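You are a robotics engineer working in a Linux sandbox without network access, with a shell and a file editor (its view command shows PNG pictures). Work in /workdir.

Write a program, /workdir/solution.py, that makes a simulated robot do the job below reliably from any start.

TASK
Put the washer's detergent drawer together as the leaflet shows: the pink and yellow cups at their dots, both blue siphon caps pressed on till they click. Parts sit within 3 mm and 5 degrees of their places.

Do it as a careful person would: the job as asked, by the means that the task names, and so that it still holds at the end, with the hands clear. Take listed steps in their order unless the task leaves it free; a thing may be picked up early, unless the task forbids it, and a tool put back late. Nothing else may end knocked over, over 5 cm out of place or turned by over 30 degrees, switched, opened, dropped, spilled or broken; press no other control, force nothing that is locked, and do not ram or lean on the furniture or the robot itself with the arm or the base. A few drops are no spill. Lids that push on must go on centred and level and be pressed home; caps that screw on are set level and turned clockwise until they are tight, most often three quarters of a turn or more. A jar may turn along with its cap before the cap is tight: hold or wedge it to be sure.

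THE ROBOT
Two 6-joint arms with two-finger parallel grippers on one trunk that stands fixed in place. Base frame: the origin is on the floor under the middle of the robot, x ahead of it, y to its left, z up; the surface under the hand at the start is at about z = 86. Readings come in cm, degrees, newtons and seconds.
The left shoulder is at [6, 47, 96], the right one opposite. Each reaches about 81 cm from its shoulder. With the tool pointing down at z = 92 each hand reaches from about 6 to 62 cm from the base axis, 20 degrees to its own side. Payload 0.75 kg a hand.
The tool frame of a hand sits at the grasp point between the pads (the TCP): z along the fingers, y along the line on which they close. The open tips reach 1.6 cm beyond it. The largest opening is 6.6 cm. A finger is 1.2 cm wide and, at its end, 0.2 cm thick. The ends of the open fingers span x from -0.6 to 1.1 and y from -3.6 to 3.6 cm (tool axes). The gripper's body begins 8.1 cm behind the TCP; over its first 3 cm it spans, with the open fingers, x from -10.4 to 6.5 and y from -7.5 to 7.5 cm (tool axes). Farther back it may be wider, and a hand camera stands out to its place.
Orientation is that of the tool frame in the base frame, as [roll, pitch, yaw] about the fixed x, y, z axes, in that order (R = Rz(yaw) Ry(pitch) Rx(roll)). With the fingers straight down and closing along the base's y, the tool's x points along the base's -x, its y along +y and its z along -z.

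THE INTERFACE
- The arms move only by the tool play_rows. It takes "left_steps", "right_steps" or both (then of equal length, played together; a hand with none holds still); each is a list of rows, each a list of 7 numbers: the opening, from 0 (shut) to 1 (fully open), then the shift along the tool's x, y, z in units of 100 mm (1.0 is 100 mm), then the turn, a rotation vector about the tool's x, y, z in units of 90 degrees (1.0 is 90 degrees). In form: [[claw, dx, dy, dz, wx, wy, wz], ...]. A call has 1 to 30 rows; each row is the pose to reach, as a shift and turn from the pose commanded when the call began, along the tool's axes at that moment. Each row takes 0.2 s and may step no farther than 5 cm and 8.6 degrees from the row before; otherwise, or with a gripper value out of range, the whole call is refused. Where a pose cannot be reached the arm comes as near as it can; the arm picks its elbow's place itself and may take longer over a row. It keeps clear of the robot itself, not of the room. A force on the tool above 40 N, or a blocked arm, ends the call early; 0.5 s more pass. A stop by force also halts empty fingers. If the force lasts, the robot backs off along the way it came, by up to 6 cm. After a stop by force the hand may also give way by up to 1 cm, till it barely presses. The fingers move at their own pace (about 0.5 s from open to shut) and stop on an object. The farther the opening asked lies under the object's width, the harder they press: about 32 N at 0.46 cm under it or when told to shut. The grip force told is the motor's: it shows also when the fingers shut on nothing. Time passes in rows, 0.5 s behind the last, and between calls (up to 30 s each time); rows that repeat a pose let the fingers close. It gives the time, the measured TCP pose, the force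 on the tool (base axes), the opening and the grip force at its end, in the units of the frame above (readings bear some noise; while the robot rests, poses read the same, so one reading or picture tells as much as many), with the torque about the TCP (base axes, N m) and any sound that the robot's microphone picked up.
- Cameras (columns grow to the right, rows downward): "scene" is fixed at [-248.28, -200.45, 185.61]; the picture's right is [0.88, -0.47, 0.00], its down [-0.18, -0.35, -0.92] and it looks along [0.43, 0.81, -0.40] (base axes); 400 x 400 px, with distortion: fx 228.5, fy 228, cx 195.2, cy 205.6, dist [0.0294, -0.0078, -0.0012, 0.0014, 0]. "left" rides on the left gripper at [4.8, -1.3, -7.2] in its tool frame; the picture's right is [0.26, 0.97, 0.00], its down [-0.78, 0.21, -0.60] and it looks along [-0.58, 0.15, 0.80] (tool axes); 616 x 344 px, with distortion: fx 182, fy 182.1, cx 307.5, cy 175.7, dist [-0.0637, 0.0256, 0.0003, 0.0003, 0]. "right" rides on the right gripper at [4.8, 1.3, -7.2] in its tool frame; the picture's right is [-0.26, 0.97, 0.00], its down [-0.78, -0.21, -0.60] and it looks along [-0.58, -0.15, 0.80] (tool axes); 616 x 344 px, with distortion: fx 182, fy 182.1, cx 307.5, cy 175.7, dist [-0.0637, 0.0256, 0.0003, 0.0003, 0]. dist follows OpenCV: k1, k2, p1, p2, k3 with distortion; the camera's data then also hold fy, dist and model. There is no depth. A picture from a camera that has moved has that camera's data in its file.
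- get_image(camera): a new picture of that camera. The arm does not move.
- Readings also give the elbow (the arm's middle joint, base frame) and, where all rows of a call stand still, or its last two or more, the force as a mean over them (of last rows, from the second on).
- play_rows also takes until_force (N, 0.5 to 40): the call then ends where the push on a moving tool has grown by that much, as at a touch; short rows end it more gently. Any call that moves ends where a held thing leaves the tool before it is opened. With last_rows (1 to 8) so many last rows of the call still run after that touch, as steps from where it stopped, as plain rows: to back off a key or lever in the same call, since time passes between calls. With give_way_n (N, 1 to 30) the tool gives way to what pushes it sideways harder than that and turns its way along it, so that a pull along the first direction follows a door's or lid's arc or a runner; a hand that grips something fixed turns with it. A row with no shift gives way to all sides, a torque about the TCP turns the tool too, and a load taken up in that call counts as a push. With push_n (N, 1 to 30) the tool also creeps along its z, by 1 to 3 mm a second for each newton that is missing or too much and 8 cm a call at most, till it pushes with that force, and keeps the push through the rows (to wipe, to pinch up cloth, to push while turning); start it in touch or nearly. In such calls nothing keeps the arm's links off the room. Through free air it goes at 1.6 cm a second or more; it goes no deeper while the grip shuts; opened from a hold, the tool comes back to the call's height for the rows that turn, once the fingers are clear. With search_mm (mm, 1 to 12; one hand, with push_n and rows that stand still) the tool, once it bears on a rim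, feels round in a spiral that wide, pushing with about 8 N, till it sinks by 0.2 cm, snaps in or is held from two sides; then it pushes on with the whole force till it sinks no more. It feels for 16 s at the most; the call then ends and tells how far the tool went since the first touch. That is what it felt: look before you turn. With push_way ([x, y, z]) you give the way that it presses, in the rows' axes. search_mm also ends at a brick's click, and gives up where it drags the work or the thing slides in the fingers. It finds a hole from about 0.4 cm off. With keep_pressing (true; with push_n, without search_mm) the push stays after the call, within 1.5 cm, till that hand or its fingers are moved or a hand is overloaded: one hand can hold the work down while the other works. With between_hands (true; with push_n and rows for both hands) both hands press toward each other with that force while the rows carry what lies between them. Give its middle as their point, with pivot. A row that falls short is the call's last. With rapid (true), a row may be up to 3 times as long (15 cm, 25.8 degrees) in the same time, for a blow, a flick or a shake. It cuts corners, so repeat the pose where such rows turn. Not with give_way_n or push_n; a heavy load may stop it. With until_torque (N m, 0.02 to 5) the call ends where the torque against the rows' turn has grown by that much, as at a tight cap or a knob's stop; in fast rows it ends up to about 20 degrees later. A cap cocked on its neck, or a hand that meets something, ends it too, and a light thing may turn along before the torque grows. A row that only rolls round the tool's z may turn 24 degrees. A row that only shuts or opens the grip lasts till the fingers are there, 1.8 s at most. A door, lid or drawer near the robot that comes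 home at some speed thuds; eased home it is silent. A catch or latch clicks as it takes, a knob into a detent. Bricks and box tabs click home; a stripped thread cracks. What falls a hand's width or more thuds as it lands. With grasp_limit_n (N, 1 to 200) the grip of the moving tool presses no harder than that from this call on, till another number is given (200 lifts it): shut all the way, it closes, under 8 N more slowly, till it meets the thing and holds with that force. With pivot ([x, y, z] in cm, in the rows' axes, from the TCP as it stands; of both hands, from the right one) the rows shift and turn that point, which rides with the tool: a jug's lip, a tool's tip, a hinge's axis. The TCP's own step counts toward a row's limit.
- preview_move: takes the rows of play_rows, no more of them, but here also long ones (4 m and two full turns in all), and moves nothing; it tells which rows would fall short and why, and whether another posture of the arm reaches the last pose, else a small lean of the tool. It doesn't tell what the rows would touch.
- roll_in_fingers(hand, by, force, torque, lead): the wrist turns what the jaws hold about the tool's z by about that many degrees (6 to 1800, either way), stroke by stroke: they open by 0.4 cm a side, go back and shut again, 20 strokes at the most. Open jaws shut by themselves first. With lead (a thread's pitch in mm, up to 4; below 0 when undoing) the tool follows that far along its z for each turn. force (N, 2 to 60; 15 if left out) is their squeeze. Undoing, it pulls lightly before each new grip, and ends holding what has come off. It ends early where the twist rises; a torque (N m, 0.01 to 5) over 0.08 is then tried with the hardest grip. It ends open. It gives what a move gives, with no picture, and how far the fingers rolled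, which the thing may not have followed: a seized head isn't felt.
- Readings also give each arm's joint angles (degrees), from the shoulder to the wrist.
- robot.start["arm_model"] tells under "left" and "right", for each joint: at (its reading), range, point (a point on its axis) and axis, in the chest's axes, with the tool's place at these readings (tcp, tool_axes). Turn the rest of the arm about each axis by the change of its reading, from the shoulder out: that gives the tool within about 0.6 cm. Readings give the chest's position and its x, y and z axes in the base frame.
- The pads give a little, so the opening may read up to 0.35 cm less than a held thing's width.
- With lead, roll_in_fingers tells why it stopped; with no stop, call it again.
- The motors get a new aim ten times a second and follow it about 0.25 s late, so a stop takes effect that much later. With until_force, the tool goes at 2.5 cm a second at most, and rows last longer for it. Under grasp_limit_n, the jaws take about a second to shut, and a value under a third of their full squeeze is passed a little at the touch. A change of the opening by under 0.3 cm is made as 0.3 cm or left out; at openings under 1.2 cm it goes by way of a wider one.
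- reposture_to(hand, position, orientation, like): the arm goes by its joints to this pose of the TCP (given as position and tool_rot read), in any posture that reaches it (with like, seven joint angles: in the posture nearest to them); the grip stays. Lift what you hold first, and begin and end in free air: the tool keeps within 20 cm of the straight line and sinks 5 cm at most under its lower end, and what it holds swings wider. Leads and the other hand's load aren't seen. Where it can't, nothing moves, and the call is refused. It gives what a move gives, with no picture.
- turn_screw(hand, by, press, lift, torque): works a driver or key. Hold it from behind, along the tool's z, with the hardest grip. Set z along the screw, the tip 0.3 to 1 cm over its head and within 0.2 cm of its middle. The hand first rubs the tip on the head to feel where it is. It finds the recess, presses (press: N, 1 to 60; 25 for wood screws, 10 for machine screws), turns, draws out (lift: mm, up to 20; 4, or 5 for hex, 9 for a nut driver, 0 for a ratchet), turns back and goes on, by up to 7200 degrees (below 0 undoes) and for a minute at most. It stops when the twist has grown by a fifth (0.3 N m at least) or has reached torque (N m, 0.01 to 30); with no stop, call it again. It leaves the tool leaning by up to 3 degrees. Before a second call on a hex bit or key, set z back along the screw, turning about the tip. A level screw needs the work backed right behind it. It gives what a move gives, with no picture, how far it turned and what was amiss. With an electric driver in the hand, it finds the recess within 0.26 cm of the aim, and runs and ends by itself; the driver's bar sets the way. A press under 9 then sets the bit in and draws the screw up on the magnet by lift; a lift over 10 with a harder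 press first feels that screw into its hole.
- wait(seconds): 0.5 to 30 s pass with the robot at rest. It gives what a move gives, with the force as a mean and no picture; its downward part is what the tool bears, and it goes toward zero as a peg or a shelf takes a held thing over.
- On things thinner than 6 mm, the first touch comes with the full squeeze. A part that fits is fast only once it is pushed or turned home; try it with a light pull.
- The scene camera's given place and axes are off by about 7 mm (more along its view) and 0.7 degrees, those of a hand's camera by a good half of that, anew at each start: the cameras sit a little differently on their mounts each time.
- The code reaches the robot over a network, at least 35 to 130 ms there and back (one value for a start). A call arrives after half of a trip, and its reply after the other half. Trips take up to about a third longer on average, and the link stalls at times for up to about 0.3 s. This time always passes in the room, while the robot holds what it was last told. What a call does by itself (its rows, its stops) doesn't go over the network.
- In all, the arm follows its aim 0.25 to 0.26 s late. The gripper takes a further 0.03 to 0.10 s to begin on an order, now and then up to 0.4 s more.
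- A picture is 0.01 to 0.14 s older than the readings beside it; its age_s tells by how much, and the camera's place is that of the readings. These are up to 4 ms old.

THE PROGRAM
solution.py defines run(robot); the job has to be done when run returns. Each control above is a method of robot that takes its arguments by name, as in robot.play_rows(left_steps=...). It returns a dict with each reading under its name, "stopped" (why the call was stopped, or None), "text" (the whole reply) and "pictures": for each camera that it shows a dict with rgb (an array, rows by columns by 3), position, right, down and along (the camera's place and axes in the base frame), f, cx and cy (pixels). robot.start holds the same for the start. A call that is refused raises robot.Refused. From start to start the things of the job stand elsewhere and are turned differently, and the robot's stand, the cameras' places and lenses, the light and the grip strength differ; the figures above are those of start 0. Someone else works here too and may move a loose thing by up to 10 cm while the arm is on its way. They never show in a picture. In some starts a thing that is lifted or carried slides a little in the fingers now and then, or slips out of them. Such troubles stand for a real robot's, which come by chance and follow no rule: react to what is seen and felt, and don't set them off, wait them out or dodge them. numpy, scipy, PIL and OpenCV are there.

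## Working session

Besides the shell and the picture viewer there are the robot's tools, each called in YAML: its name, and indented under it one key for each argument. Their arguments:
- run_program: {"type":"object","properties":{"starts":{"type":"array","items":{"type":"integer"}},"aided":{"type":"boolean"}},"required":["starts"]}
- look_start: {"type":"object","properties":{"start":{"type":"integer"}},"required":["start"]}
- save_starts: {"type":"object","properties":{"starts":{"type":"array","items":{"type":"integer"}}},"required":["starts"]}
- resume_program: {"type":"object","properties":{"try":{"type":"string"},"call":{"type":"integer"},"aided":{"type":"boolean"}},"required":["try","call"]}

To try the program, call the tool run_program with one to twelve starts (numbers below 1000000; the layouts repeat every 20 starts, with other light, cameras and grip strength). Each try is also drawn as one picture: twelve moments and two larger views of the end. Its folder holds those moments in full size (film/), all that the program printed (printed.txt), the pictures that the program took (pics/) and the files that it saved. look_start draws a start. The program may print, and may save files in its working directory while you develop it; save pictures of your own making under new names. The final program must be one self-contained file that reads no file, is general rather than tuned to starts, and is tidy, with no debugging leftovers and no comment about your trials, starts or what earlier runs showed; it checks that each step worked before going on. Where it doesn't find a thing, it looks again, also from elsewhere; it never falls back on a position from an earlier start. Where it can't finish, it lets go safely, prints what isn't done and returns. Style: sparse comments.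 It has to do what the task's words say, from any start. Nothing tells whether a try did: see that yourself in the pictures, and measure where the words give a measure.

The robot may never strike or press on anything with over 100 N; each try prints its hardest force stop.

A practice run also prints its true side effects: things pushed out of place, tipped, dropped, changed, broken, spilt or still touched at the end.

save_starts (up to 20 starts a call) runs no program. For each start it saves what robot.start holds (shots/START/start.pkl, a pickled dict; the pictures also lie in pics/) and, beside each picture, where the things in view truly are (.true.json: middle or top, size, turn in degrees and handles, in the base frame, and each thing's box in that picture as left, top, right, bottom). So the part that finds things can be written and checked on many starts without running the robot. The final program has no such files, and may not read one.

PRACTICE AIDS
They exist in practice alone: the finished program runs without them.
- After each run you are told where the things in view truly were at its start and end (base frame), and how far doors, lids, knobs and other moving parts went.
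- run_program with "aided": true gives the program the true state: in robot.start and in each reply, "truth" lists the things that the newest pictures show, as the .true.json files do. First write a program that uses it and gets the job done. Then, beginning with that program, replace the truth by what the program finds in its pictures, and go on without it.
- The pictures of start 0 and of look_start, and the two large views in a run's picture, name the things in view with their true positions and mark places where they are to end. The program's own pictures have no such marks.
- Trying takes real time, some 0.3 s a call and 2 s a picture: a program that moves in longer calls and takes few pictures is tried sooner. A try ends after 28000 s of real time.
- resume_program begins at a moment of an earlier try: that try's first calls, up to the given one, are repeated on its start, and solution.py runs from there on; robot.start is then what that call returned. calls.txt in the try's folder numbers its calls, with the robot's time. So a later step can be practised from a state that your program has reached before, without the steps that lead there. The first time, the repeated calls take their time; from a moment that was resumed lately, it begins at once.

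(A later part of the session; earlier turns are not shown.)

```bash
cd /workdir; cat src/f_parts.py src/g_belief.py src/h_arm.py
```

```text
BENCH = 86.0
FLOOR, RIM_HEIGHT = 0.33, 5.2
DOTS, CHANNEL = (-6.15, 0.85), 2.85


class Grasp:
    """Where the tool is in a part's frame, leaning by tilt about the line on which the fingers close."""

    def __init__(self, point, turn, width, tilt, twist=0, shallow=0):
        R = rot(Z, turn) @ rot(Y, 180 - tilt) @ rot(Z, twist)
        self.point, self.width, self.tilt = np.array(point, float), width, tilt
        self.tool = pose(R, self.point - R @ (PAD + shallow * Z))

    def rolled(self, roll):
        """The tool leaning across the fingers as well; the part swings into line as it is lifted."""
        axis = unit(np.cross(self.tool[:3, 1], Z))
        lift = 0.5 * (self.width + 1) * abs(np.sin(np.radians(roll)))
        return shift(self.point + lift * Z) @ pose(rot(axis, roll)) @ shift(-self.point) @ self.tool


def fan(grips, tilts=range(-20, 46, 5), **options):
    return [Grasp(*grip, tilt, **options) for grip in grips for tilt in tilts]


class Kind:
    """A sort of part: its shape, the turns that leave it the same, its grasps, its poses at rest and its look-alike poses."""

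    def __init__(self, shape, grasps=(), turns=(0, 180), slack=1.8, force=18, lying=(), bulk=None, twins=(), rolls=(0,)):
        self.shape, self.grasps, self.rolls, self.slack, self.force, self.twins = shape, grasps, rolls, slack, force, twins
        self.turns = [spin(t) for t in turns]
        self.bulk = shape.boxes if bulk is None else np.array(bulk, float)
        low, high = self.bulk[:, 0::2].min(0), self.bulk[:, 1::2].max(0)
        self.middle, self.radius = (low + high) / 2, np.linalg.norm(high - low) / 2
        grid = np.stack(np.meshgrid(*[np.linspace(a, b, int((b - a) / 1.3) + 2) for a, b in zip(low, high)]), -1).reshape(-1, 3)
        self.skin = grid[((grid == low) | (grid == high)).any(1)]
        self.core = np.vstack([np.stack(np.meshgrid(*[a + (b - a) * (np.arange(n) + 0.5) / n for a, b in box for n in [int((b - a) / 0.6) + 1]]),
                                        -1).reshape(-1, 3) for box in shape.boxes.reshape(-1, 3, 2)])
        self.rests = [self.resting(R) for R in (np.eye(3), *lying)]
        self.drops = self.rests[:1]

    def resting(self, R):
        return pose(R, [*-(R @ self.middle)[:2], BENCH - (self.skin @ R.T)[:, 2].min()])

    def laden(self, loads):
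        """This kind with (kind, pose) pairs riding on it, which hide some of its edges."""
        other = copy(self)
        other.shape = copy(self.shape)
        corners = [apply(T, box.reshape(3, 2).T) for kind, T in loads for box in kind.shape.boxes]
        other.shape.boxes = np.vstack([self.shape.boxes, *[np.sort(c, 0).T.ravel() for c in corners]])
        return other

    def nearest(self, T, other):
        """The turn that brings T closest to the other pose."""
        return max(self.turns, key=lambda turn: np.trace(inv(other) @ T @ turn))

    def settled(self, T):
        """The pose of rest nearest to T."""
        D, rest = min(((T @ turn @ inv(rest), rest) for rest in self.rests for turn in self.turns), key=lambda pair: tipped(pair[0]))
        R = spin(heading(D)) @ rest
        return shift((apply(T, self.middle) - apply(R, self.middle)) * [1, 1, 0]) @ R


def cup(colour):
    shape = Shape(colour, tray(-2.3, 2.3, 2.8, 3.4, 0.31, 0.3), [(0, 0, 0.37, 2.3, 2.65)], bevel=0.08, corner=0.3, step=0.2)
    return Kind(shape, fan([([0, 0, 2.75], 90, 4.6), ([0, 0, 2.75], 0, 5.6)], range(-10, 31, 5)), slack=2, force=14, twins=[spin(90)])


def plate(colour, width):
    shape = Shape(colour, [slab(0.4, width, 0, 4.5), slab(1.4, 2.8, 4.5, 5.9)], bevel=[0.03, 0.1], step=0.2)
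    kind = Kind(shape, fan([([0, 0, 5.4], 90, 1.4), ([0, 0, 5.5], 0, 2.8)]))
    kind.rests[0], kind.drops = shift([0, 0, BENCH + 0.5]), []
    return kind


SHELL = Kind(Shape('pale', tray(-10.55, 11.45, 6, RIM_HEIGHT, 0.3, FLOOR) + [
    [-10.55, 11.45, -0.3, 0, 0, RIM_HEIGHT], [4.95, 5.25, 0, 6, 0, RIM_HEIGHT], [-11.45, -11.15, -4.5, 4.5, 0, 4.9],
    [-11.15, -10.55, -3.5, 3.5, 0, 5]], dots=[(x, CHANNEL, FLOOR + 0.02, 1.5) for x in DOTS], bevel=0.04),
    fan([([x, y, 4.4], turn + flip, 0.3) for flip in (0, 180) for x, y, turn in (
        (-5.5, -5.85, 0), (2.5, -5.85, 0), (7, -5.85, 0), (7, 5.85, 0), (11.3, -3, 90), (-10.4, -4.8, 90))], range(-10, 41, 10)),
    turns=[0], slack=2.2, force=25, twins=[shift(0.9 * X) @ spin(180)])
CUPS = {colour: cup(colour) for colour in ('pink', 'yellow')}
CAP = Kind(Shape('blue', posts=[(0, 0, 0.935, 0, 3.7)], step=0.15),
           fan([([0, 0, 2.9], 0, 1.9)], range(-20, 31, 10)) + [Grasp([0, 0, 1.85], 0, 3.7, 90, twist, 0.2) for twist in (90, -90)] +
           fan([([0, 0, 2.9], 0, 1.9)], [50, 55, 60, 65, 70, 90, 110, -50, -55, -70, -90, -110], shallow=0.2),
           turns=range(0, 360, 15), lying=[rot(Y, -90)], force=14, bulk=[slab(1.9, 1.9, 0, 3.7)])
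CAP.drops = [CAP.resting(rot(Y, 8))]
COVER = Kind(Shape('pale', [slab(15.7, 6.2, 0.7, 1), slab(1.4, 3.6, 1, 2.4)], holes=[(x, 0, 1, 1.62, 1) for x in (-3.5, 3.5)],
                   bevel=[0.04, 0.1]), fan([([0, 0, 1.95], 90, 1.4), ([0, 0, 1.95], 0, 3.6)], range(-20, 51, 5)),
             force=22, rolls=(0, -10, 10, -20, 20, -30, 30), bulk=[slab(15.7, 6.2, 0, 1), slab(1.4, 3.6, 0, 2.4)])
GATE, STRAINER = plate('green', 5.3), plate('pale', 5.6)
PANEL = Kind(Shape('pale', [[-1.17, 0.25, -7, 7, 0, 7], [0.25, 1.15, -5.28, 5.28, 5.2, 5.45], [0.25, 1.15, 3.55, 5.28, 0, 5.2],
                            [0.25, 1.15, -5.28, -3.55, 0, 5.2], [-1.21, -1.17, -4, 4, 0.7, 2.8]], bevel=[0.22, 0.02, 0.02, 0.02, 0]),
             fan([([-0.45, 0, 6.4], turn, 1.4) for turn in (90, 270)]), turns=[0], force=28, twins=[shift(-0.9 * X) @ spin(180)])
BLOCK = Kind(Shape('brown', [slab(8, 6.6, 0, 1.7)]), twins=[spin(90)])
LEAFLET = Kind(Shape('pale', [[0, 0.2, -21, 21, 0, 30]], step=1), turns=[0],
               bulk=[[-0.4, 0.8, -21.3, 21.3, -0.5, 30.3], [0, 17, -21.3, 21.3, 0, 10.3], [0, 17, -10, 10, 10, 25]])
LEAFLET.rests = [pose(rot(Y, 30), [-14.6, 0, BENCH + 0.5])]
KINDS = {**CUPS, 'cap 1': CAP, 'cap 2': CAP, 'gate': GATE, 'block': BLOCK, 'strainer': STRAINER, 'leaflet': LEAFLET, 'shell': SHELL,
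         'panel': PANEL, 'cover': COVER}
SEATS = {'pink': shift([DOTS[0], CHANNEL, FLOOR]), 'yellow': shift([DOTS[1], CHANNEL, FLOOR]),
         'cap 1': shift([DOTS[0], CHANNEL, 1.25]), 'cap 2': shift([DOTS[1], CHANNEL, 1.25]), 'cover': shift([-2.65, CHANNEL, 4.5]),
         'gate': shift([-1.5, -3, FLOOR]), 'strainer': shift([9.15, CHANNEL, FLOOR]), 'panel': shift([-11.75, 0, 0])}
Entry = namedtuple('Entry', 'travel lean nod aside stops')
ENTRIES = {**{cup: Entry(4.87, 7, 0, 0.22, (1.5,)) for cup in CUPS.values()}, CAP: Entry(1.73, 0, 0, 0, (0.9,)), COVER: Entry(0.7, 4.5, 1.4, 0.22, ()),
           GATE: Entry(4.87, 7, 0, 0.22, (2,)), STRAINER: Entry(4.87, 7, 0, 0.22, (2,)), PANEL: Entry(5, 5.5, 0, -0.22, (2,))}


class Belief:
    """One Kalman filter over the arms' errors and the poses of all things."""
    NOISE = spread(0.02, 0.02, 0.02, 0.15, 0.15, 0.15)

    def __init__(self):
        self.x, self.P = np.zeros(0), np.zeros((0, 0))

    def slot(self, cov):
        self.x, self.P = np.r_[self.x, np.zeros(len(cov))], block_diag(self.P, cov)
        return np.arange(len(self.x) - len(cov), len(self.x))

    def fade(self, slot, keep, cov):
        self.x[slot] *= keep
        self.P[slot] *= keep
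        self.P[:, slot] *= keep
        self.P[np.ix_(slot, slot)] += cov

    def slope(self, model, slots):
        T, J = model(), np.zeros((6, len(self.x)))
        for k in np.unique(slots):
            self.x[k] += 1e-3
            J[:, k] = log6(inv(T) @ model()) / 1e-3
            self.x[k] -= 1e-3
        return T, J

    def expect(self, model, slots):
        T, J = self.slope(model, slots)
        return T, J @ self.P @ J.T + self.NOISE

    def absorb(self, model, slots, T, H, pull):
        before = self.x.copy()
        for _ in range(2):
            now, J = self.slope(model, slots)
            gain = self.P @ J.T @ np.linalg.inv(np.eye(6) + H @ (J @ self.P @ J.T + self.NOISE))
            self.x = before + gain @ (pull - H @ (log6(inv(T) @ now) - J @ (self.x - before)))
        self.P = self.P - gain @ H @ J @ self.P
        self.P = (self.P + self.P.T) / 2


class Thing:
    """A part whose pose is held relative to its carrier: the bench (None), a hand or another thing."""

    def __init__(self, name, kind, belief):
        self.name, self.kind, self.belief = name, kind, belief
        self.slot = belief.slot(np.eye(6))
        self.base = self.carrier = self.last = None
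        self.score, self.sided = 0, False

    def found(self):
        return self.base is not None and (not isinstance(self.carrier, Thing) or self.carrier.found())

    def forget(self):
        self.last = np.r_[self.middle()[:2], BENCH + 2]
        self.base, self.carrier, self.score, self.sided = None, None, 0, False

    def local(self):
        return self.base @ exp6(self.belief.x[self.slot])

    def pose(self):
        return self.carrier.pose() @ self.local() if self.carrier else self.local()

    def middle(self):
        return apply(self.pose(), self.kind.middle)

    def slots(self):
        return np.r_[self.slot, self.carrier.slots()] if self.carrier else self.slot

    def put(self, local, carrier, *sigmas):
        self.base, self.carrier = local, carrier
        self.doubt(*sigmas, keep=0)

    def rest(self, T, far, turned, firm=True):
        self.put(self.kind.settled(T), None, far, far, *((0.03, 0.15, 0.15) if firm else (0.6, 2, 2)), turned)

    def scatter(self, *sigmas):
        """Covariance of the pose from deviations along the carrier's axes, turning about the pads or its own middle."""
        R, t = self.base[:3, :3], self.base[:3, 3]
        lever = t - PAD if isinstance(self.carrier, Arm) else -R @ self.kind.middle
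        A = block_diag(R.T, R.T)
        A[:3, 3:] = R.T @ np.radians(np.cross(np.eye(3), lever).T)
        return A @ spread(*sigmas) @ A.T

    def jolt(self):
        """How far the thing may have moved unnoticed."""
        if isinstance(self.carrier, Arm):
            return 0.3, 0.03, 0.3, 1, 7, 1
        return (0.15, 0.15, 0.3, 3, 3, 2) if self.carrier else (0.6, 0.6, 0, 0, 0, 4)

    def doubt(self, *sigmas, keep=1):
        self.belief.fade(self.slot, keep, self.scatter(*sigmas))


class Arm:
    """One arm: where it truly is, and moves that allow for the sag and friction of its joints."""
    PLAY = np.array([0.12, 0.2, 0.25, 0.5, 0.3, 0.3])

    def __init__(self, robot, side, belief):
        start = robot.start
        self.robot, self.side, self.belief = robot, side, belief
        self.chain = Chain(start['arm_model'][side], start['chest position'])
        self.offsets = belief.slot(spread(*[1.6] * 6))
        self.play = belief.slot(spread(*self.PLAY))
        self.mount = belief.slot(spread(0.3, 0.3, 0.5, 0.3, 0.3, 0.3))
        self.read(start)
        self.lens = inv(self.reading) @ self.camera_of(start['pictures'][side])
        self.opening, self.lag, self.travelled = min(self.width, 6.6), np.zeros((2, 6)), 0
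        self.command, self.grasp, self.clicks = None, None, 0
        self.calibrate(View(start['pictures'][side]))

    def calibrate(self, view):
        """Find how the camera sits on its mount from the outline of the fingers."""
        def model():
            return inv(self.eye())
        found = fit(view, Fingers(self.width), *self.belief.expect(model, self.mount))
        if found and found[3] > 0.3:
            self.belief.absorb(model, self.mount, *found[:3])

    @staticmethod
    def camera_of(picture):
        u, _, v = np.linalg.svd(np.array([picture['right'], picture['down'], picture['along']]).T)
        return pose(u @ v, picture['position'])

    def read(self, reply):
        self.reply, self.width = reply, reply[self.side + '_width']
        turn = Rotation.from_euler('xyz', reply[self.side + '_tool_rot'], degrees=True)
        self.reading = pose(turn.as_matrix(), reply[self.side + '_position'])
        self.q = np.array(reply[self.side + '_joint angles'])[Chain.USED]
        self.refine()

    def refine(self):
        exact = self.chain.ik(self.reading)
        if exact is not None and np.abs(exact - self.q).max() < 8:
            self.q = exact

    def bias(self):
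        return self.belief.x[self.offsets] + self.belief.x[self.play]

    def angles(self):
        return self.q + self.bias()

    def pose(self):
        return self.chain.fk(self.angles())

    def slots(self):
        return np.r_[self.offsets, self.play]

    def eye(self):
        return self.lens @ exp6(self.belief.x[self.mount])

    def camera(self):
        return self.pose() @ self.eye()

    def softness(self, q):
        """Sag and friction of each joint in degrees."""
        elbow, wrist, _ = self.chain.joints(q)
        inner, outer = [np.hypot(*(p - self.chain.shoulder)[:2]) for p in (elbow, wrist)]
        return np.array([0, 0.0235 * outer, 0.02 * (outer - inner), 0, 0, 0]), np.array([0.25, 0.0135 * outer, 0.35, 0.16, 0.18, 0.25])

    def anchor(self):
        """Give the arm an absolute order, so that its commanded pose is known again."""
        for rise in (0.3, 1.5, 4):
            T = shift(rise * Z) @ self.reading
            q = self.chain.ik(T)
            try:
                if q is not None:
                    self.read(self.robot.reposture_to(
                        hand=self.side, position=T[:3, 3].tolist(), like=self.reply[self.side + '_joint angles'],
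                        orientation=Rotation.from_matrix(T[:3, :3]).as_euler('xyz', degrees=True).tolist()))
                    self.command = q
                    return
            except self.robot.Refused:
                pass
        self.command = self.q - self.softness(self.q)[0]

    def send(self, commands, **options):
        """Play commanded joint angles, in rows and calls of lawful size; tells whether they ran to the end."""
        steps = [self.command]
        for q in commands:
            d = log6(inv(self.chain.fk(steps[-1])) @ self.chain.fk(q))
            steps += list(np.linspace(steps[-1], q, int(max(np.linalg.norm(d[:3]) / 4, np.linalg.norm(d[3:]) / 6.5)) + 2)[1:])
        for k in range(1, len(steps), 24):
            origin, before, self.command = inv(self.chain.fk(steps[k - 1])), self.q, None
            rows = [[self.opening / 6.6, *(log6(origin @ self.chain.fk(q)) / [10, 10, 10, 90, 90, 90]).tolist()] for q in steps[k:k + 24]]
            try:
                self.read(self.robot.play_rows(**{self.side + '_steps': rows}, **options))
            except self.robot.Refused:
                note('REFUSED')
                return False
            self.clicks += 'snap' in str(self.reply.get('heard'))
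            self.travelled += np.abs(self.q - before).sum()
            if self.reply['stopped']:
                return False
        self.command = steps[-1]
        return True

    def follow(self, path, stride=3.2, hold=0, free=True, **options):
        """Go through the true joint angles in path, by at most stride (cm) a row."""
        if self.command is None:
            self.anchor()
        here, commands = self.q, []
        sag, friction = self.softness(here)
        way = np.clip((self.command - here + sag + self.lag.mean(0)) / np.maximum(friction - (self.lag[1] - self.lag[0]) / 2, 0.05), -1, 1)
        for goal in np.array(path) - self.bias():
            probes = [self.chain.fk(here + (goal - here) * f) for f in np.linspace(0, 1, 7)]
            steps = np.array([log6(inv(a) @ b) for a, b in zip(probes, probes[1:])])
            rows = 6 * max(np.linalg.norm(steps[:, :3], axis=1).max() / stride, np.linalg.norm(steps[:, 3:], axis=1).max() / min(5.5, 4 * stride))
            rows = max(1, int(np.ceil(rows)))
            for k in range(1, rows + 1):
                q = here + (goal - here) * k / rows
                sag, friction = self.softness(q)
                way = np.clip(way + (goal - here) / rows / 0.06, -1, 1)
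                commands.append(q - sag + friction * way - (self.lag[0] * (1 - way) + self.lag[1] * (1 + way)) / 2)
            here, last = goal, goal - here
        if not self.send(commands + commands[-1:] * hold, **options):
            return False
        miss = self.q - here
        note('J', self.side, stride, free, np.r_[miss, way, last, self.lag.ravel(), here].round(3).tolist())
        if free:
            side = (way > 0).astype(int), np.arange(6)
            learnt = (0.3 if stride > 1 else 0.6) * np.clip(miss, -0.5, 0.5) * (np.abs(way) == 1)
            self.lag[side] = np.clip(self.lag[side] + learnt, -0.8, 0.8)
        if np.abs(miss).max() > 4:
            self.command = None
        return True

    def line(self, *poses, stride=1.0, hold=1, **options):
        """Move the tool in straight lines through true poses."""
        path, here = [], self.pose()
        for T in poses:
            d = log6(inv(here) @ T)
            n = max(1, int(np.ceil(max(np.linalg.norm(d[:3]) / stride, np.linalg.norm(d[3:]) / 4) * 1.1)))
            path += [self.chain.ik(between(here, T, k / n)) for k in range(1, n + 1)]
            here = T
        if any(q is None for q in path):
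            raise Trouble('a pose is out of reach')
        return self.follow(path, stride, hold, **options)

    def fingers(self, opening, **options):
        if self.command is None:
            self.anchor()
        self.opening = min(opening, 6.6)
        return self.send([self.command] * 2, **options)

    def open(self):
        """Have an empty hand open on its next move."""
        if not self.grasp:
            self.opening = 6.6

    def empty(self):
        return self.width < self.grasp.width - min(0.6, 0.7 * self.grasp.width)

    def span(self):
        return self.grasp.width if self.grasp else self.opening

    def picture(self):
        picture = self.robot.get_image(camera=self.side)['pictures'][self.side]
        self.reading = self.camera_of(picture) @ inv(self.lens)
        self.refine()
        keep = np.exp(-0.01 - self.travelled / 60)
        self.belief.fade(self.play, keep, (1 - keep ** 2) * spread(*self.PLAY))
        self.travelled = 0
        view = View(picture)
        view.cover([apply(inv(self.eye()), hull) for hull in Fingers(self.width).hulls])
        return view


class Trouble(Exception):
    """A step went wrong; the hand may still hold its part."""


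class Lost(Trouble):
    """A part is not where it was thought to be."""
```

```bash
cd /workdir; cat src/j_find.py src/k_world.py src/l_crew.py
```

```text
def agreement(kind, found, screens):
    """How well a fit explains the picture, from 0 to 1: edges met in the worst direction, times the colour's fill."""
    T, _, _, share, seen = found
    view = seen.view
    power = seen.weight[:, None] * seen.J[:, :3] ** 2
    slack = 0.03 * power.sum()
    worst = ((seen.met @ power + slack * share) / (power.sum(0) + slack)).min()
    C = apply(T, kind.core)
    uv = view.project(C)[None]
    shown = view.open_at(uv)[0]
    for S, boxes in screens:
        shown[shown] &= ~hidden(apply(inv(S), C[shown]), inv(S)[:3, 3], boxes)
    fill = view.pick(view.tone[kind.shape.colour], uv)[0][shown].mean() if shown.any() else 0.5
    return (share + worst) / 2 * (0.4 + 0.6 * ramp(fill, 0.1, 0.7))


def edge_maps(view, tone):
    """Edge strength in eight directions, where the given colour is near."""
    scale = 1 / (8 * (view.smooth.mean(2, keepdims=True) + 25))
    gx, gy = [cv2.Sobel(view.smooth, cv2.CV_32F, *order) * scale for order in ((1, 0), (0, 1))]
    near, maps = 0.15 + 0.85 * cv2.dilate(tone, np.ones((3, 3))), []
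    gx, gy = [2 * g - g.mean(2, keepdims=True) * 1.42 for g in (gx, gy)]
    whole = (gx ** 2 + gy ** 2).sum(2)
    for a in np.arange(8) * np.pi / 8:
        power = ((np.cos(a) * gx + np.sin(a) * gy) ** 2).sum(2)
        maps.append((power / (whole + 1e-9)) ** 5 * power / (power + 0.03 ** 2) * near)
    return np.array(maps, np.float32)


def candidates(view, camera, kind, area, screens, count=8):
    """Poses on the bench, within area, where the picture could show the kind, best first."""
    to_camera, unexplained = inv(camera), view.free.copy()
    for S, boxes in screens:
        for box in boxes.reshape(-1, 3, 2):
            corners = apply(S, np.stack(np.meshgrid(*box), -1).reshape(-1, 3))
            if corners[:, 2].min() > 1:
                cv2.fillConvexPoly(unexplained, cv2.convexHull(view.project(corners).round().astype(np.int32)), 0)
    tone = view.tone[kind.shape.colour] * unexplained
    maps, step, found = edge_maps(view, tone), np.clip(kind.radius / 7, 0.35, 1.8), []
    wide = lru_cache(None)(lambda r: np.array([cv2.GaussianBlur(cv2.dilate(m, np.ones((2 * r + 1,) * 2)), (0, 0), 0.6 * r) for m in maps]))
    cells = np.mgrid[area[0]:area[1]:step, area[2]:area[3]:step, 0:1].reshape(3, -1).T
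    for rest in kind.rests:
        C = apply(to_camera, cells + apply(rest, kind.middle))
        uv = view.project(C).round().astype(int)
        inside = (C[:, 2] > 3) & (uv >= 0).all(1) & (uv < view.size).all(1)
        spots = cells[inside][cv2.dilate(tone, np.ones((5, 5)))[uv[inside, 1], uv[inside, 0]] > 0.5]
        upright = tipped(rest) < 1
        period = 360 / len(kind.turns) if upright else 360
        tiles = np.floor(spots[:, :2] / max(8, kind.radius * 1.3)) @ [1000, 1]
        for tile in np.unique(tiles):
            group = spots[tiles == tile]
            middle = group.mean(0)
            distance = np.linalg.norm(camera[:3, 3] - middle - BENCH * Z)
            field = wide(int(np.clip(0.5 * step * view.focal[0] / distance + 0.5, 1, 6)))
            for yaw in np.arange(0, period, min(20, np.degrees(step / kind.radius))):
                T = shift(middle) @ spin(yaw) @ rest
                P, along, _, sort, _ = kind.shape.outline(apply(inv(T), camera[:3, 3]))
                take = np.flatnonzero(sort != CREASE)
                take = take[np.linspace(0, len(take) - 1, 70).astype(int)]
                C = apply(to_camera @ T, P[take])
                tangent = view.project(apply(to_camera @ T, P[take] + 0.05 * along[take])) - view.project(C)
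                way = np.round(np.arctan2(tangent[:, 0], -tangent[:, 1]) * 8 / np.pi).astype(int) % 8
                u, v = np.moveaxis(view.project(C + ((group - middle) @ camera[:3, :3])[:, None]).round().astype(int), 2, 0)
                shown = (u >= 0) & (u < view.size[0]) & (v >= 0) & (v < view.size[1])
                u, v = u * shown, v * shown
                weight = shown * unexplained[v, u] * np.linalg.norm(tangent, axis=1)
                score = (field[way, v, u] * weight).sum(1) / (0.75 * weight.sum(1) + 0.25 * np.linalg.norm(tangent, axis=1).sum())
                found += [(score[k], shift(group[k] - middle) @ T) for k in np.argsort(-score)[:2]]
    chosen = []
    for _, T in sorted(found, key=lambda item: -item[0]):
        if len(chosen) < count and all(apart(kind, T, other) > 2.5 * step for other in chosen):
            chosen.append(T)
    return chosen


def apart(kind, A, B):
    """How far two poses of a kind differ at its corners, at most."""
    corners = kind.skin[[0, -1]]
    return min(np.linalg.norm(apply(A @ turn, corners) - apply(B, corners), axis=1).max() for turn in kind.turns)


def rate(view, kind, T, cov, screens):
    """Fit a kind near T: (agreement, share of its outline in view, the fit)."""
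    found = fit(view, kind.shape, T, cov, screens)
    if not found:
        return 0, 0, None
    return agreement(kind, found, screens), found[4].count / len(kind.shape.outline(inv(found[0])[:3, 3])[0]), found


def detect(view, camera, doubt, kind, poses, screens):
    """Of poses on the bench, and the look-alikes of the best, the one that fits best: (score, pose)."""
    step = np.clip(kind.radius / 7, 0.5, 1.5)

    def tried(T):
        R = block_diag(T[:3, :3], T[:3, :3])
        cov = R.T @ spread(step, step, 0.2 + 0.15 * doubt, doubt, doubt, np.degrees(step / kind.radius)) @ R
        score, shown, found = rate(view, kind, inv(camera) @ T, cov, screens)
        return (score * min(1, 0.45 + shown), camera @ found[0]) if found else (0, T)

    best = max(map(tried, poses), key=lambda item: item[0], default=(0, None))
    if best[0] > 0.2:
        best = max([best, *[tried(best[1] @ twin) for twin in kind.twins]], key=lambda item: item[0])
    return best


class World:
    """What is known of the arms and the things, kept up to date from pictures."""
    WORK, SHEET = (18, 68, -28, 48), (25, 65, -62, -24)

    def __init__(self, robot):
        self.belief = Belief()
        self.arms = tuple(Arm(robot, side, self.belief) for side in ('left', 'right'))
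        self.things = {name: Thing(name, kind, self.belief) for name, kind in KINDS.items()}
        self.shell = self.things['shell']

    def known(self, *but):
        return [t for t in self.things.values() if t.found() and t not in but]

    def screens(self, arm, thing, *but, near=False):
        to_camera = inv(arm.camera())
        others = [(to_camera @ t.pose(), t.kind) for t in self.known(thing, *but)]
        if near:
            def cone(T, kind):
                middle = apply(T, kind.middle)
                return middle, np.degrees(np.arcsin(min(1, (kind.radius + 1) / np.linalg.norm(middle))))
            axis, half = cone(to_camera @ thing.pose(), thing.kind)
            others = [other for other in others if angle(axis, cone(*other)[0]) < half + cone(*other)[1]]
        return [(T, kind.shape.boxes) for T, kind in others]

    @staticmethod
    def relation(arm, thing):
        return lambda: inv(arm.camera()) @ thing.pose(), np.r_[arm.slots(), arm.mount, thing.slots()]

    def track(self, arm, view, thing, jolt=None):
        """Update a thing from a view. Gives the agreement, or None if too little of it shows. It may have moved by jolt."""
        relation, screens = self.relation(arm, thing), self.screens(arm, thing, near=True)
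        T, cov = self.belief.expect(*relation)
        if Sighting(view, thing.kind.shape, T, screens).count < max(15, 0.15 * len(thing.kind.shape.outline(inv(T)[:3, 3])[0])):
            return None
        score, _, found = rate(view, thing.kind, T, cov, screens)
        for sigmas in () if jolt is None else (jolt, 2.5 * jolt):
            other, _, moved = rate(view, thing.kind, T, cov + thing.scatter(*sigmas), screens)
            if other > max(score + 0.07, FAIR if sigmas is jolt else GOOD):
                thing.doubt(*sigmas)
                score, found = other, moved
            if score > GOOD:
                break
        if jolt is not None and thing.carrier is arm and score < GOOD:
            turned = [thing.pose() @ inv(thing.local()) @ shift(PAD) @ pose(rot(Y, a)) @ shift(-PAD) @ thing.local() for a in (-45, -30, -15, 15, 30, 45)]
            other, _, moved = max((rate(view, thing.kind, inv(arm.camera()) @ S, cov + thing.scatter(*jolt), screens) for S in turned), key=first)
            if other > max(score + 0.1, GOOD):
                thing.put(arm.eye() @ moved[0], arm, *jolt)
                score, found = other, moved
                note('TURNED', thing.name)
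        elif jolt is not None and thing.carrier is not arm and score < SURE - 0.05:
            A = self.belief.slope(*relation)[1][:, arm.offsets]
            other, _, moved = rate(view, thing.kind, T, cov + A @ A.T + thing.scatter(*jolt), screens)
            if other > max(score + 0.12, SURE):
                self.belief.fade(arm.offsets, 1, np.eye(6))
                thing.doubt(*jolt)
                score, found = other, moved
                note('RECAL', thing.name)
        if score > (GOOD if jolt is None else FAIR):
            self.belief.absorb(*relation, *found[:3])
        return score

    def search(self, arm, view, thing, area, beat):
        """Look for a thing anywhere in an area of the bench, and move it there if it scores over beat."""
        riders = [t for t in self.things.values() if t.carrier is thing]
        kind, camera, screens = thing.kind, arm.camera(), self.screens(arm, thing, *riders)
        if riders:
            kind = kind.laden([(t.kind, t.local()) for t in riders])
        gate, block = self.things['gate'], self.things['block']
        slots = [shift([x, 0, 0.5]) for x in (-2.3, 2.3)]
        if kind is BLOCK:
            poses = [gate.pose() @ inv(slot) for slot in slots if gate.found() and not gate.carrier]
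        elif kind is STRAINER:
            poses = [block.pose() @ slot for slot in slots if block.found()]
            poses = [T for T in poses if not gate.found() or np.linalg.norm((T - gate.pose())[:3, 3]) > 2]
        else:
            poses = candidates(view, camera, kind, area, screens)
        if thing.found():
            poses.append(thing.pose())
        if kind is GATE:
            screens = self.screens(arm, thing, block) + [(inv(camera), np.array([[0, 99, -99, 99, 0, BENCH + 1.7]]))]
        doubt = np.sqrt(np.trace(self.belief.expect(arm.camera, np.r_[arm.slots(), arm.mount])[1][3:5, 3:5]))
        score, T = detect(view, camera, np.clip(doubt, 0.5, 3), kind, poses, screens)
        if score <= beat:
            return 0
        thing.rest(T, 2, 10, score > SURE)
        relation = self.relation(arm, thing)
        found = fit(view, kind.shape, inv(camera) @ T, spread(0.1, 0.1, 0.1, 0.5, 0.5, 0.5), screens)
        if found:
            self.belief.absorb(*relation, *found[:3])
        thing.score, thing.sided = score, False
        return score

    def scan(self, arm, wanted=None):
        """One picture: follow what is known, and search for what is unknown or in doubt."""
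        view = arm.picture()
        for thing in sorted(self.known(), key=lambda t: -t.score):
            score = self.track(arm, view, thing)
            if score is not None and score < FAIR:
                thing.score = min(thing.score - 0.05, SURE - 0.05)
        for thing in wanted or self.things.values():
            if thing.carrier is None and thing.score < SURE:
                self.search(arm, view, thing, self.SHEET if thing.kind is LEAFLET else self.WORK, max(GOOD, thing.score + 0.02))
        return view


FAIR, GOOD, SURE = 0.3, 0.38, 0.5


class Crew(World):
    """Moves the arms about the bench and takes the pictures that find the things."""
    LOOKOUTS = ((1, 0, 8, 26, -12, 31), (1, -5, 22, 22, -30, 32), (1, 10, 15, 35, -8, 27),
                (0, 0, 8, 26, 16, 31), (0, 0, 15, 36, 14, 26), (0, -10, 5, 28, 6, 22))

    def __init__(self, robot):
        super().__init__(robot)
        self.field, self.busy = (20, 60, -20, 40), None

    def scene(self, *but):
        return Scene([(t.kind, t.pose()) for t in self.known(*but) if not isinstance(t.carrier, Arm)], self.field[1])

    def held(self, arm):
        return next((t for t in self.known() if t.carrier is arm), None)

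    @staticmethod
    def home(arm):
        inward = -25 * np.sign(arm.chain.shoulder[1])
        return arm.chain.ik(aimed(inward, 0, [*(arm.chain.shoulder + 22 * rot(Z, inward)[:, 0])[:2], BENCH + 32]))

    def travel(self, arm, goal):
        """Take an arm to joint angles, the other one out of the way first."""
        if self.busy not in (None, arm):
            self.park()
        self.busy = arm
        for _ in range(3):
            load = self.held(arm)
            if arm.follow(route(arm, goal, self.scene(), load and apply(load.local(), load.kind.skin)), hold=1):
                return
            if load and arm.empty():
                raise Lost(f'the {load.name} slipped out')
        raise Trouble('the arm is blocked')

    def park(self):
        if self.busy:
            self.travel(self.busy, self.home(self.busy))
        self.busy = None

    def rise(self):
        """Lift both hands above everything on the bench, with nothing known of it yet."""
        for arm in self.arms:
            T = arm.pose()
            outward = unit((T[:3, 3] - arm.chain.shoulder) * [1, 1, 0])
            leaning = pose(rot(np.cross(outward, Z), 20) @ T[:3, :3], T[:3, 3])
            arm.follow([raised(arm.chain, leaning, BENCH + 31 - T[2, 3])])
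        for arm in self.arms:
            arm.follow([self.home(arm)])

    def overview(self, side, yaw, tilt, x, y, height):
        arm = self.arms[side]
        arm.open()
        q = raised(arm.chain, aimed(yaw, tilt, [x, y, BENCH + height]), 0)
        if q is not None and min(self.scene().room(arm.chain, q, 6.6)) > 1.5:
            self.travel(arm, q)
            self.scan(arm)

    def survey(self):
        self.rise()
        for place in self.LOOKOUTS:
            self.overview(*place)
        P = np.vstack([apply(t.pose(), t.kind.skin) for t in self.known() if t.kind is not LEAFLET])
        self.field = P[:, 0].min(), P[:, 0].max(), P[:, 1].min(), P[:, 1].max() + 5

    def look(self, arm, *things):
        """One picture to update some things; gives how well each agreed."""
        self.view = arm.picture()
        return [self.track(arm, self.view, t, np.array(t.jolt())) for t in things]

    def expect(self, arm, *things):
        for thing, score in zip(things, self.look(arm, *things)):
            if score is not None and score < FAIR:
                thing.forget()
                raise Lost(f'the {thing.name} is not where it was')

    def inspect(self, point, distance, way=None, arms=None):
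        """Point a camera at a spot; gives its arm, or None if none gets there."""
        scene = self.scene()
        options = [(cost + (arm is not self.busy), arm, q) for arm in arms or self.arms
                   for cost, q in islice(vantages(arm, point, distance, scene, way), 1)]
        if options:
            _, arm, q = min(options, key=first)
            arm.open()
            self.travel(arm, q)
            return arm

    def locate(self, thing):
        """Find a thing: from round its last place, then from all over the bench."""
        def views():
            for distance, way in ((22, None), (18, [0.3, 0.5, -1]), (18, [0.3, -0.5, -1])) * (thing.last is not None):
                arm = self.inspect(thing.last, distance, way)
                yield arm and self.scan(arm, [thing])
            yield from (self.overview(*place) for place in self.LOOKOUTS[::-1])

        for count, _ in enumerate(views()):
            note('LOCATE', thing.name, count, float(thing.score))
            if thing.score > (SURE if count < 2 else GOOD):
                return
        raise Trouble(f'the {thing.name} cannot be found')
```

```bash
cd /workdir; cat src/m_plan.py src/n_hands.py
```

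```text
class Planner:
    """Chooses the next pick and place: a part to its seat, or else a move that makes that easier."""
    EASY, HARD, DETOUR = 6.5, 20, 10

    def __init__(self, arms, loose, seated, seats, field, penalty, held=None):
        """loose holds poses on the bench by name; seated and the open seats are in the shell's frame."""
        self.arms, self.loose, self.seated, self.seats, self.field = arms, loose, seated, seats, field
        self.penalty, self.held, self.memo = penalty, held, {}

    def scene(self, state, *but):
        poses = dict(state)
        if 'shell' not in but:
            poses.update({n: state['shell'] @ T for n, T in self.seated.items()})
        return Scene([(KINDS[n], T) for n, T in poses.items() if n not in but and T is not self.loose.get(self.held)], self.field[1])

    def holds(self, name, T, rise, picking, state, but=()):
        """Holds of a thing at T; checked for room among state, if that is given."""
        if name == self.held and T is self.loose[name]:
            return Held(self.arms, KINDS[name])
        key = name, T.tobytes(), picking, but
        if state is self.loose and key in self.memo:
            return self.memo[key]
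        scene = state and self.scene(state, name, *but)
        if state and name == 'shell':
            scene = scene.plus(*[(KINDS[n], T @ seat) for n, seat in self.seated.items()])
        found = Holds(self.arms, KINDS[name], T, rise, picking, scene)
        if self.held and name == 'shell':
            found.bound[[bool(arm.grasp) for arm in self.arms]] = np.inf
        if state is self.loose:
            self.memo[key] = found
        return found

    def seating(self, name, state, check, mover=None):
        """The way from a part's place to its seat. Unless check is set, room is only checked where mover does not matter."""
        T, seat = state[name], state['shell'] @ self.seats[name]
        if check:
            ends = self.holds(name, T, 3, True, state), self.holds(name, seat, 6, False, state)
        else:
            ends = (self.holds(name, T, 3, True, None if mover == name else self.loose, (mover,)),
                    self.holds(name, seat, 6, False, None if mover == 'shell' else self.loose, (mover,)))
        sideways = np.array([np.inf if KINDS[name] is CAP and abs(grasp.tilt) > 45 else 0 for grasp in KINDS[name].grasps])
        return best_way(*ends, extra=self.penalty[name] + sideways)

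    def handling(self, name):
        """What it costs, in a state, to pick a part up so that it can be stood somewhere."""
        standing = [self.holds(name, T, 3, False, None).bound for T in self.spots(name, KINDS[name].drops, 40)]
        extra = self.penalty[name] + (np.min(standing, 0) if standing else 0)
        return lambda state, check: best_way(self.holds(name, state[name], 3, True, state if check else None), extra=extra).cost

    def later(self, name, state):
        others = [n for n in self.seats if n != name and n in state and tipped(state[n]) < 30]
        return sum(min(self.DETOUR, self.seating(n, state, False, 'shell').cost) for n in others)

    def spots(self, name, rests, count, near=()):
        """Free poses on the bench, anywhere or near given ones; for the shell, those to which it can slide."""
        kind, here, scene = KINDS[name], self.loose[name], self.scene(self.loose, name)
        x0, x1, y0, y1 = self.field
        sliding = kind is SHELL
        close = min(1.0, scene.gaps(apply(here, kind.skin)).min() - 0.1) if sliding else 0
        for _ in range(25 * count * bool(rests)):
            T = shift([RNG.uniform(x0, x1), RNG.uniform(y0, y1), 0]) @ spin(RNG.uniform(0, 360)) @ rests[RNG.integers(len(rests))]
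            if near:
                T = near[RNG.integers(len(near))]
                T = shift(T[:3, 3] + RNG.normal(0, 2, 3) * [1, 1, 0]) @ spin(RNG.normal(0, 12)) @ pose(T[:3, :3])
            P = apply(T, kind.skin)
            if P[:, 0].min() < x0 - min(3, kind.radius / 5) - sliding or P[:, 0].max() > x1 or sliding and angle(T[:3, 0], here[:3, 0]) > 140:
                continue
            if scene.gaps(P).min() > (1.5 if sliding else 2.5) and (not sliding or all(
                    scene.gaps(apply(between(here, T, f), kind.skin)).min() > close for f in np.linspace(0.1, 0.9, 9))):
                yield T
                count -= 1
                if not count:
                    return

    def detour(self, mover, rests, after, fee):
        """The best spot for mover, by the cost of taking it there and of what comes after: (total, mover, way, spot)."""
        here, kind = self.loose[mover], KINDS[mover]
        pick = self.holds(mover, here, 3, True, self.loose)

        def total(T, check):
            way = best_way(pick, self.holds(mover, T, 3, False, self.loose if check else None), extra=self.penalty[mover] * (mover != self.held))
            if way.cost == np.inf:
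                return np.inf,
            far = np.linalg.norm((T - here)[:3, 3]) / 40
            return fee + 0.6 * way.cost + far + after({**self.loose, mover: kind.settled(T)}, check), mover, way, T

        best = np.inf,
        for attempt in range(4 * (best_way(pick).cost < np.inf)):
            spots = self.spots(mover, rests, 60, best[3:]) if best[0] < np.inf else self.spots(mover, rests, 300)
            for bound, T in sorted(((total(T, False)[0], T) for T in spots), key=first)[:60]:
                if bound < best[0] - 0.3:
                    best = min(best, total(T, True), key=first)
            if attempt and best[0] < np.inf:
                break
        return best

    def choose(self, name, blind=False):
        """The thing to move next, the way, and its spot on the bench (None for the seat). A blind cap is only laid down anew."""
        kind, loose = KINDS[name], self.loose
        if self.held not in (None, name):
            return self.best([self.detour(self.held, KINDS[self.held].rests[::-1], lambda state, check: 0, 0)], self.held)
        way = Way(np.inf) if blind else self.seating(name, loose, True)
        options = [(way.cost, name, way, None)]
        if way.cost > self.EASY and not blind:
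            options.append(self.detour(name, kind.drops, lambda state, check: self.seating(name, state, check, name).cost, 5))
            options.append(self.detour('shell', SHELL.drops, lambda state, check: self.seating(name, state, check, 'shell').cost +
                                       self.later(name, state), 3 - self.later(name, loose)))
        if min(options, key=first)[0] > self.HARD:
            handling = self.handling(name)
            now = np.inf if blind or self.held else handling(loose, True)
            near = [n for n in loose if n in ('shell', *self.seats) and np.linalg.norm((loose[n] - loose[name])[:3, 3]) < 25]
            for other in [name] if self.held else near:
                lying = tipped(loose[other]) > 30
                option = self.detour(other, KINDS[other].rests[1:] if lying else KINDS[other].drops, handling, 3 * (other != name))
                if option[0] < now - 1:
                    options.append((option[0] + self.HARD - 8, *option[1:]))
        if min(options, key=first)[0] == np.inf:
            options += [self.detour(mover, KINDS[mover].drops, lambda state, check: RNG.uniform(0, 2) + np.linalg.norm(
                (state[name] - state['shell'])[:3, 3]) / 4, 0) for mover in (name, 'shell')]
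        return self.best(options, name)

    @staticmethod
    def best(options, name):
        best = min(options, key=first)
        if best[0] == np.inf:
            raise Trouble(f'no way to handle the {name}')
        return best[1:]


class Hands(Crew):
    """Picks things up, puts them down and fits them into the shell."""

    def hover(self, arm, tool, rises):
        """Go above a tool pose, by the first of the rises that leaves room."""
        scene, load = self.scene(), self.held(arm)
        postures = [q for q in (raised(arm.chain, tool, rise) for rise in rises) if q is not None]
        if not postures:
            raise Trouble('a pose is out of reach')
        self.travel(arm, max(postures, key=lambda q: min(0.8, *scene.room(arm.chain, q, arm.span(), load and apply(load.local(), load.kind.skin)))))

    def take(self, thing, way):
        arm, grasp, kind = way.arm, way.grasp, thing.kind
        grip = inv(thing.pose()) @ way.tools[0]
        arm.opening = 6.6
        self.hover(arm, way.tools[0], (6, 8, 11))
        self.expect(arm, thing)
        scene, q = self.scene(), arm.chain.ik(thing.pose() @ grip)
        if q is None:
            raise Trouble('a pose is out of reach')
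        arm.opening = max(np.minimum(6.6, grasp.width + np.array([kind.slack, 1.3, NARROW])), key=lambda o: min(0.25, scene.room(arm.chain, q, o)[0]))
        arm.line(shift(2.3 * Z) @ thing.pose() @ grip, stride=1.5)
        self.expect(arm, thing)
        for _ in range(3):
            arm.line(thing.pose() @ grip, stride=0.7)
            self.look(arm, thing)
            note('grip miss', log6(inv(thing.pose() @ grip) @ arm.pose()))
            if np.abs(log6(inv(thing.pose() @ grip) @ arm.pose())[:3]).max() < 0.2:
                break
        before = inv(arm.pose()) @ thing.pose()
        arm.fingers(0, grasp_limit_n=kind.force)
        note('width', arm.width, grasp.width, arm.reply[arm.side + '_grip_force'])
        if not -0.5 < arm.width - grasp.width < 0.6:
            thing.doubt(*thing.jolt())
            raise Lost(f'the grip on the {thing.name} missed')
        ideal = inv(grasp.tool) @ kind.nearest(inv(grasp.tool), before)
        slip = log6(shift(-PAD) @ before @ inv(ideal) @ shift(PAD)) * [1, 0, 1, 0, 1, 0]
        thing.put(shift(PAD) @ exp6(slip) @ shift(-PAD) @ ideal, arm, 0.08, 0.04, 0.08, 0.7, 1.2, 0.7)
        arm.grasp = grasp

    def lift(self, arm, rise):
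        q = raised(arm.chain, arm.pose(), rise)
        if q is None:
            raise Trouble('a pose is out of reach')
        arm.line(shift(1.5 * Z) @ arm.pose(), arm.chain.fk(q), stride=1.2)

    def steer(self, arm, thing, *poses, **options):
        """Move the held thing through poses."""
        went = arm.line(*[T @ inv(thing.local()) for T in poses], **options)
        if arm.empty():
            raise Lost(f'the {thing.name} slipped out')
        return went

    def carry(self, arm, thing, T, rise, rises):
        """Take the held thing above T; gives its turn about T that suits the arm."""
        way = best_way(Holds([arm], thing.kind, T, rise, False, self.scene(), [arm.grasp]))
        if way.cost == np.inf:
            raise Trouble(f'the {thing.name} cannot be put there')
        turn = thing.kind.nearest(T, way.tools[0] @ thing.local())
        self.hover(arm, T @ turn @ inv(thing.local()), rises)
        if arm.empty():
            raise Lost(f'the {thing.name} slipped out')
        return turn

    def release(self, arm):
        width, arm.grasp = arm.width, None
        arm.fingers(width + RELEASE + 0.1)

    def set_down(self, arm, thing, spot):
        T = spot @ self.carry(arm, thing, spot, 3, (3, 5))
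        self.look(arm, thing)
        self.steer(arm, thing, shift(0.1 * Z) @ T, stride=0.7, free=False)
        T = thing.pose()
        self.release(arm)
        thing.rest(T, 0.3, 10 if thing.kind is CAP else 3)
        arm.fingers(arm.opening + 0.5)
        self.lift(arm, 5)
        self.expect(arm, thing)

    def slide(self, arm, spot):
        shell, here = self.shell, self.shell.pose()
        path = [shift(0.25 * Z) @ between(here, spot, f) for f in np.linspace(0, 1, 9)]
        self.steer(arm, shell, *path, spot, stride=1.5, free=False)
        T = shell.pose()
        self.release(arm)
        shell.rest(T, 0.3, 2)
        self.lift(arm, 6)
        self.expect(arm, shell)

    def insert(self, arm, thing, base, seat, side, nudge):
        """Lower a thing into its seat on base: one edge dips in first and finds its wall, the rest follows as it levels."""
        travel, lean, nod, aside, stops = ENTRIES[thing.kind]
        slant = np.array([np.sign(nod) * side, side, 0]) * aside

        def go(*steps, touching=True):
            poses = [shift(seat[:3, 3] + push * slant + height * Z + nudge) @ pose(rot([-lean, nod, 0], side * tilt) @ seat[:3, :3])
                     for height, push, tilt in steps]
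            went = self.steer(arm, thing, *[base.pose() @ T for T in poses], stride=0.3 if len(steps) > 1 else 0.6, free=not touching,
                              **{'until_force': 18} if touching else {})
            if touching:
                self.shell.doubt(0.1, 0.1, 0, 0, 0, 0.7)
                thing.doubt(0.04, 0.01, 0.04, 0.3, 1, 0.3)
            self.look(arm, *dict.fromkeys((self.shell, base, thing)))
            miss = (inv(base.pose()) @ thing.pose() - poses[-1])[:3, 3]
            note('GO', thing.name, np.array(steps[-1]), 'miss', miss, log6(inv(base.pose()) @ thing.pose() @ inv(poses[-1]))[3:], 'F', arm.reply[arm.side + '_wrist_force'][2])
            return miss if went else miss + Z

        for _ in range(3):
            if (np.abs(go((travel + 0.5 + 0.04 * lean, -1, 1), touching=False)) < [0.13, 0.13, 0.25]).all():
                break
        stages = [[(height, 0, 0)] for height in (*stops, 0)]
        if lean:
            depth = max(travel - 0.9, 0)
            stages = [[(travel, -1, 1)], [(travel - 0.05, 0.6, 1), ((travel + depth) / 2, 0.8, 0.5), (depth, 0.9, 0)], *stages]
        if all(go(*steps)[2] < (0.6 if steps[0][0] == 0 and travel > 1 else 0.38) for steps in stages):
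            return True
        self.steer(arm, thing, shift((BENCH + seat[2, 3] + travel + 1 - thing.pose()[2, 3] + FLOOR) * Z) @ thing.pose(), free=False)
        return False

    def fit_in(self, arm, thing, base, seat):
        shell = self.shell
        seat = seat @ self.carry(arm, thing, base.pose() @ seat, 6, BENCH + RIM_HEIGHT - (base.pose() @ seat)[2, 3] + np.array([2, 3.5, 5]))
        self.expect(arm, shell)
        self.look(arm, *dict.fromkeys((base, thing)))
        mark('above ' + thing.name)
        tool = base.pose() @ seat @ inv(thing.local())
        side = np.sign(-tool[:3, 2] @ base.pose()[:3, 1] + 1e-6)
        unsure = unit(tool[:3, 0] @ base.pose()[:3, :3] * [1, 1, 0]) if thing.kind is CAP else X
        if not any(self.insert(arm, thing, base, seat, side * (-1) ** k, step * unsure) for k, step in enumerate((0, 0, 0.15, -0.15))):
            raise Trouble(f'the {thing.name} does not go in')
        self.release(arm)
        thing.put(inv(shell.pose()) @ base.pose() @ seat, shell, 0.12, 0.12, 0.3, 2, 2, 1.5)
        shell.doubt(0.05, 0.05, 0, 0, 0, 0.3)
        self.lift(arm, 4.5)

    def press(self, thing):
        """Press a cap home with the shut fingertips; tells whether it clicked."""
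        scene, top = self.scene(), apply(thing.pose(), 3.7 * Z)
        aims = [(tilt, aimed(yaw, tilt, top) @ shift([-0.39 - 0.04 * min(tilt, 10), 0, -1.6])) for yaw in range(0, 360, 15) for tilt in range(0, 36, 5)]
        options = [(arm.chain.strain(q) + (tilt / 20) ** 2 + 0.5 * (arm is not self.busy), arm, T, q)
                   for arm in self.arms for (tilt, T), q in zip(aims, arm.chain.solve(np.array([T for _, T in aims])))]
        for cost, arm, tool, q in sorted(options, key=first):
            if cost == np.inf:
                raise Trouble(f'the {thing.name} is out of reach')
            if scene.room(arm.chain, q, 0)[1] > 1.5:
                break
        note('press', arm.side, cost, tipped(tool @ pose(rot(X, 180))))
        arm.opening = 3.5
        self.hover(arm, tool, (2.5, 4))
        self.expect(arm, self.shell)
        self.look(arm, thing)
        tool = shift(apply(thing.pose(), 3.7 * Z) - top) @ tool
        arm.opening, clicks = 0, arm.clicks
        arm.line(shift(Z) @ tool, hold=3)
        arm.line(shift(0.2 * Z) @ tool, stride=0.4)
        for force in (17, 30, 30):
            if arm.clicks == clicks and arm.send([arm.command] * 10, push_n=force, push_way=(-arm.reading[2, :3]).tolist()):
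                note('pressed', force, arm.pose()[:3, 3] - tool[:3, 3], arm.reply[arm.side + '_wrist_force'][2])
            else:
                break
        arm.anchor()
        self.lift(arm, 3)
        arm.fingers(4)
        self.shell.doubt(0.4, 0.4, 0, 0, 0, 1.5)
        self.look(arm, self.shell, thing)
        return arm.clicks > clicks
```

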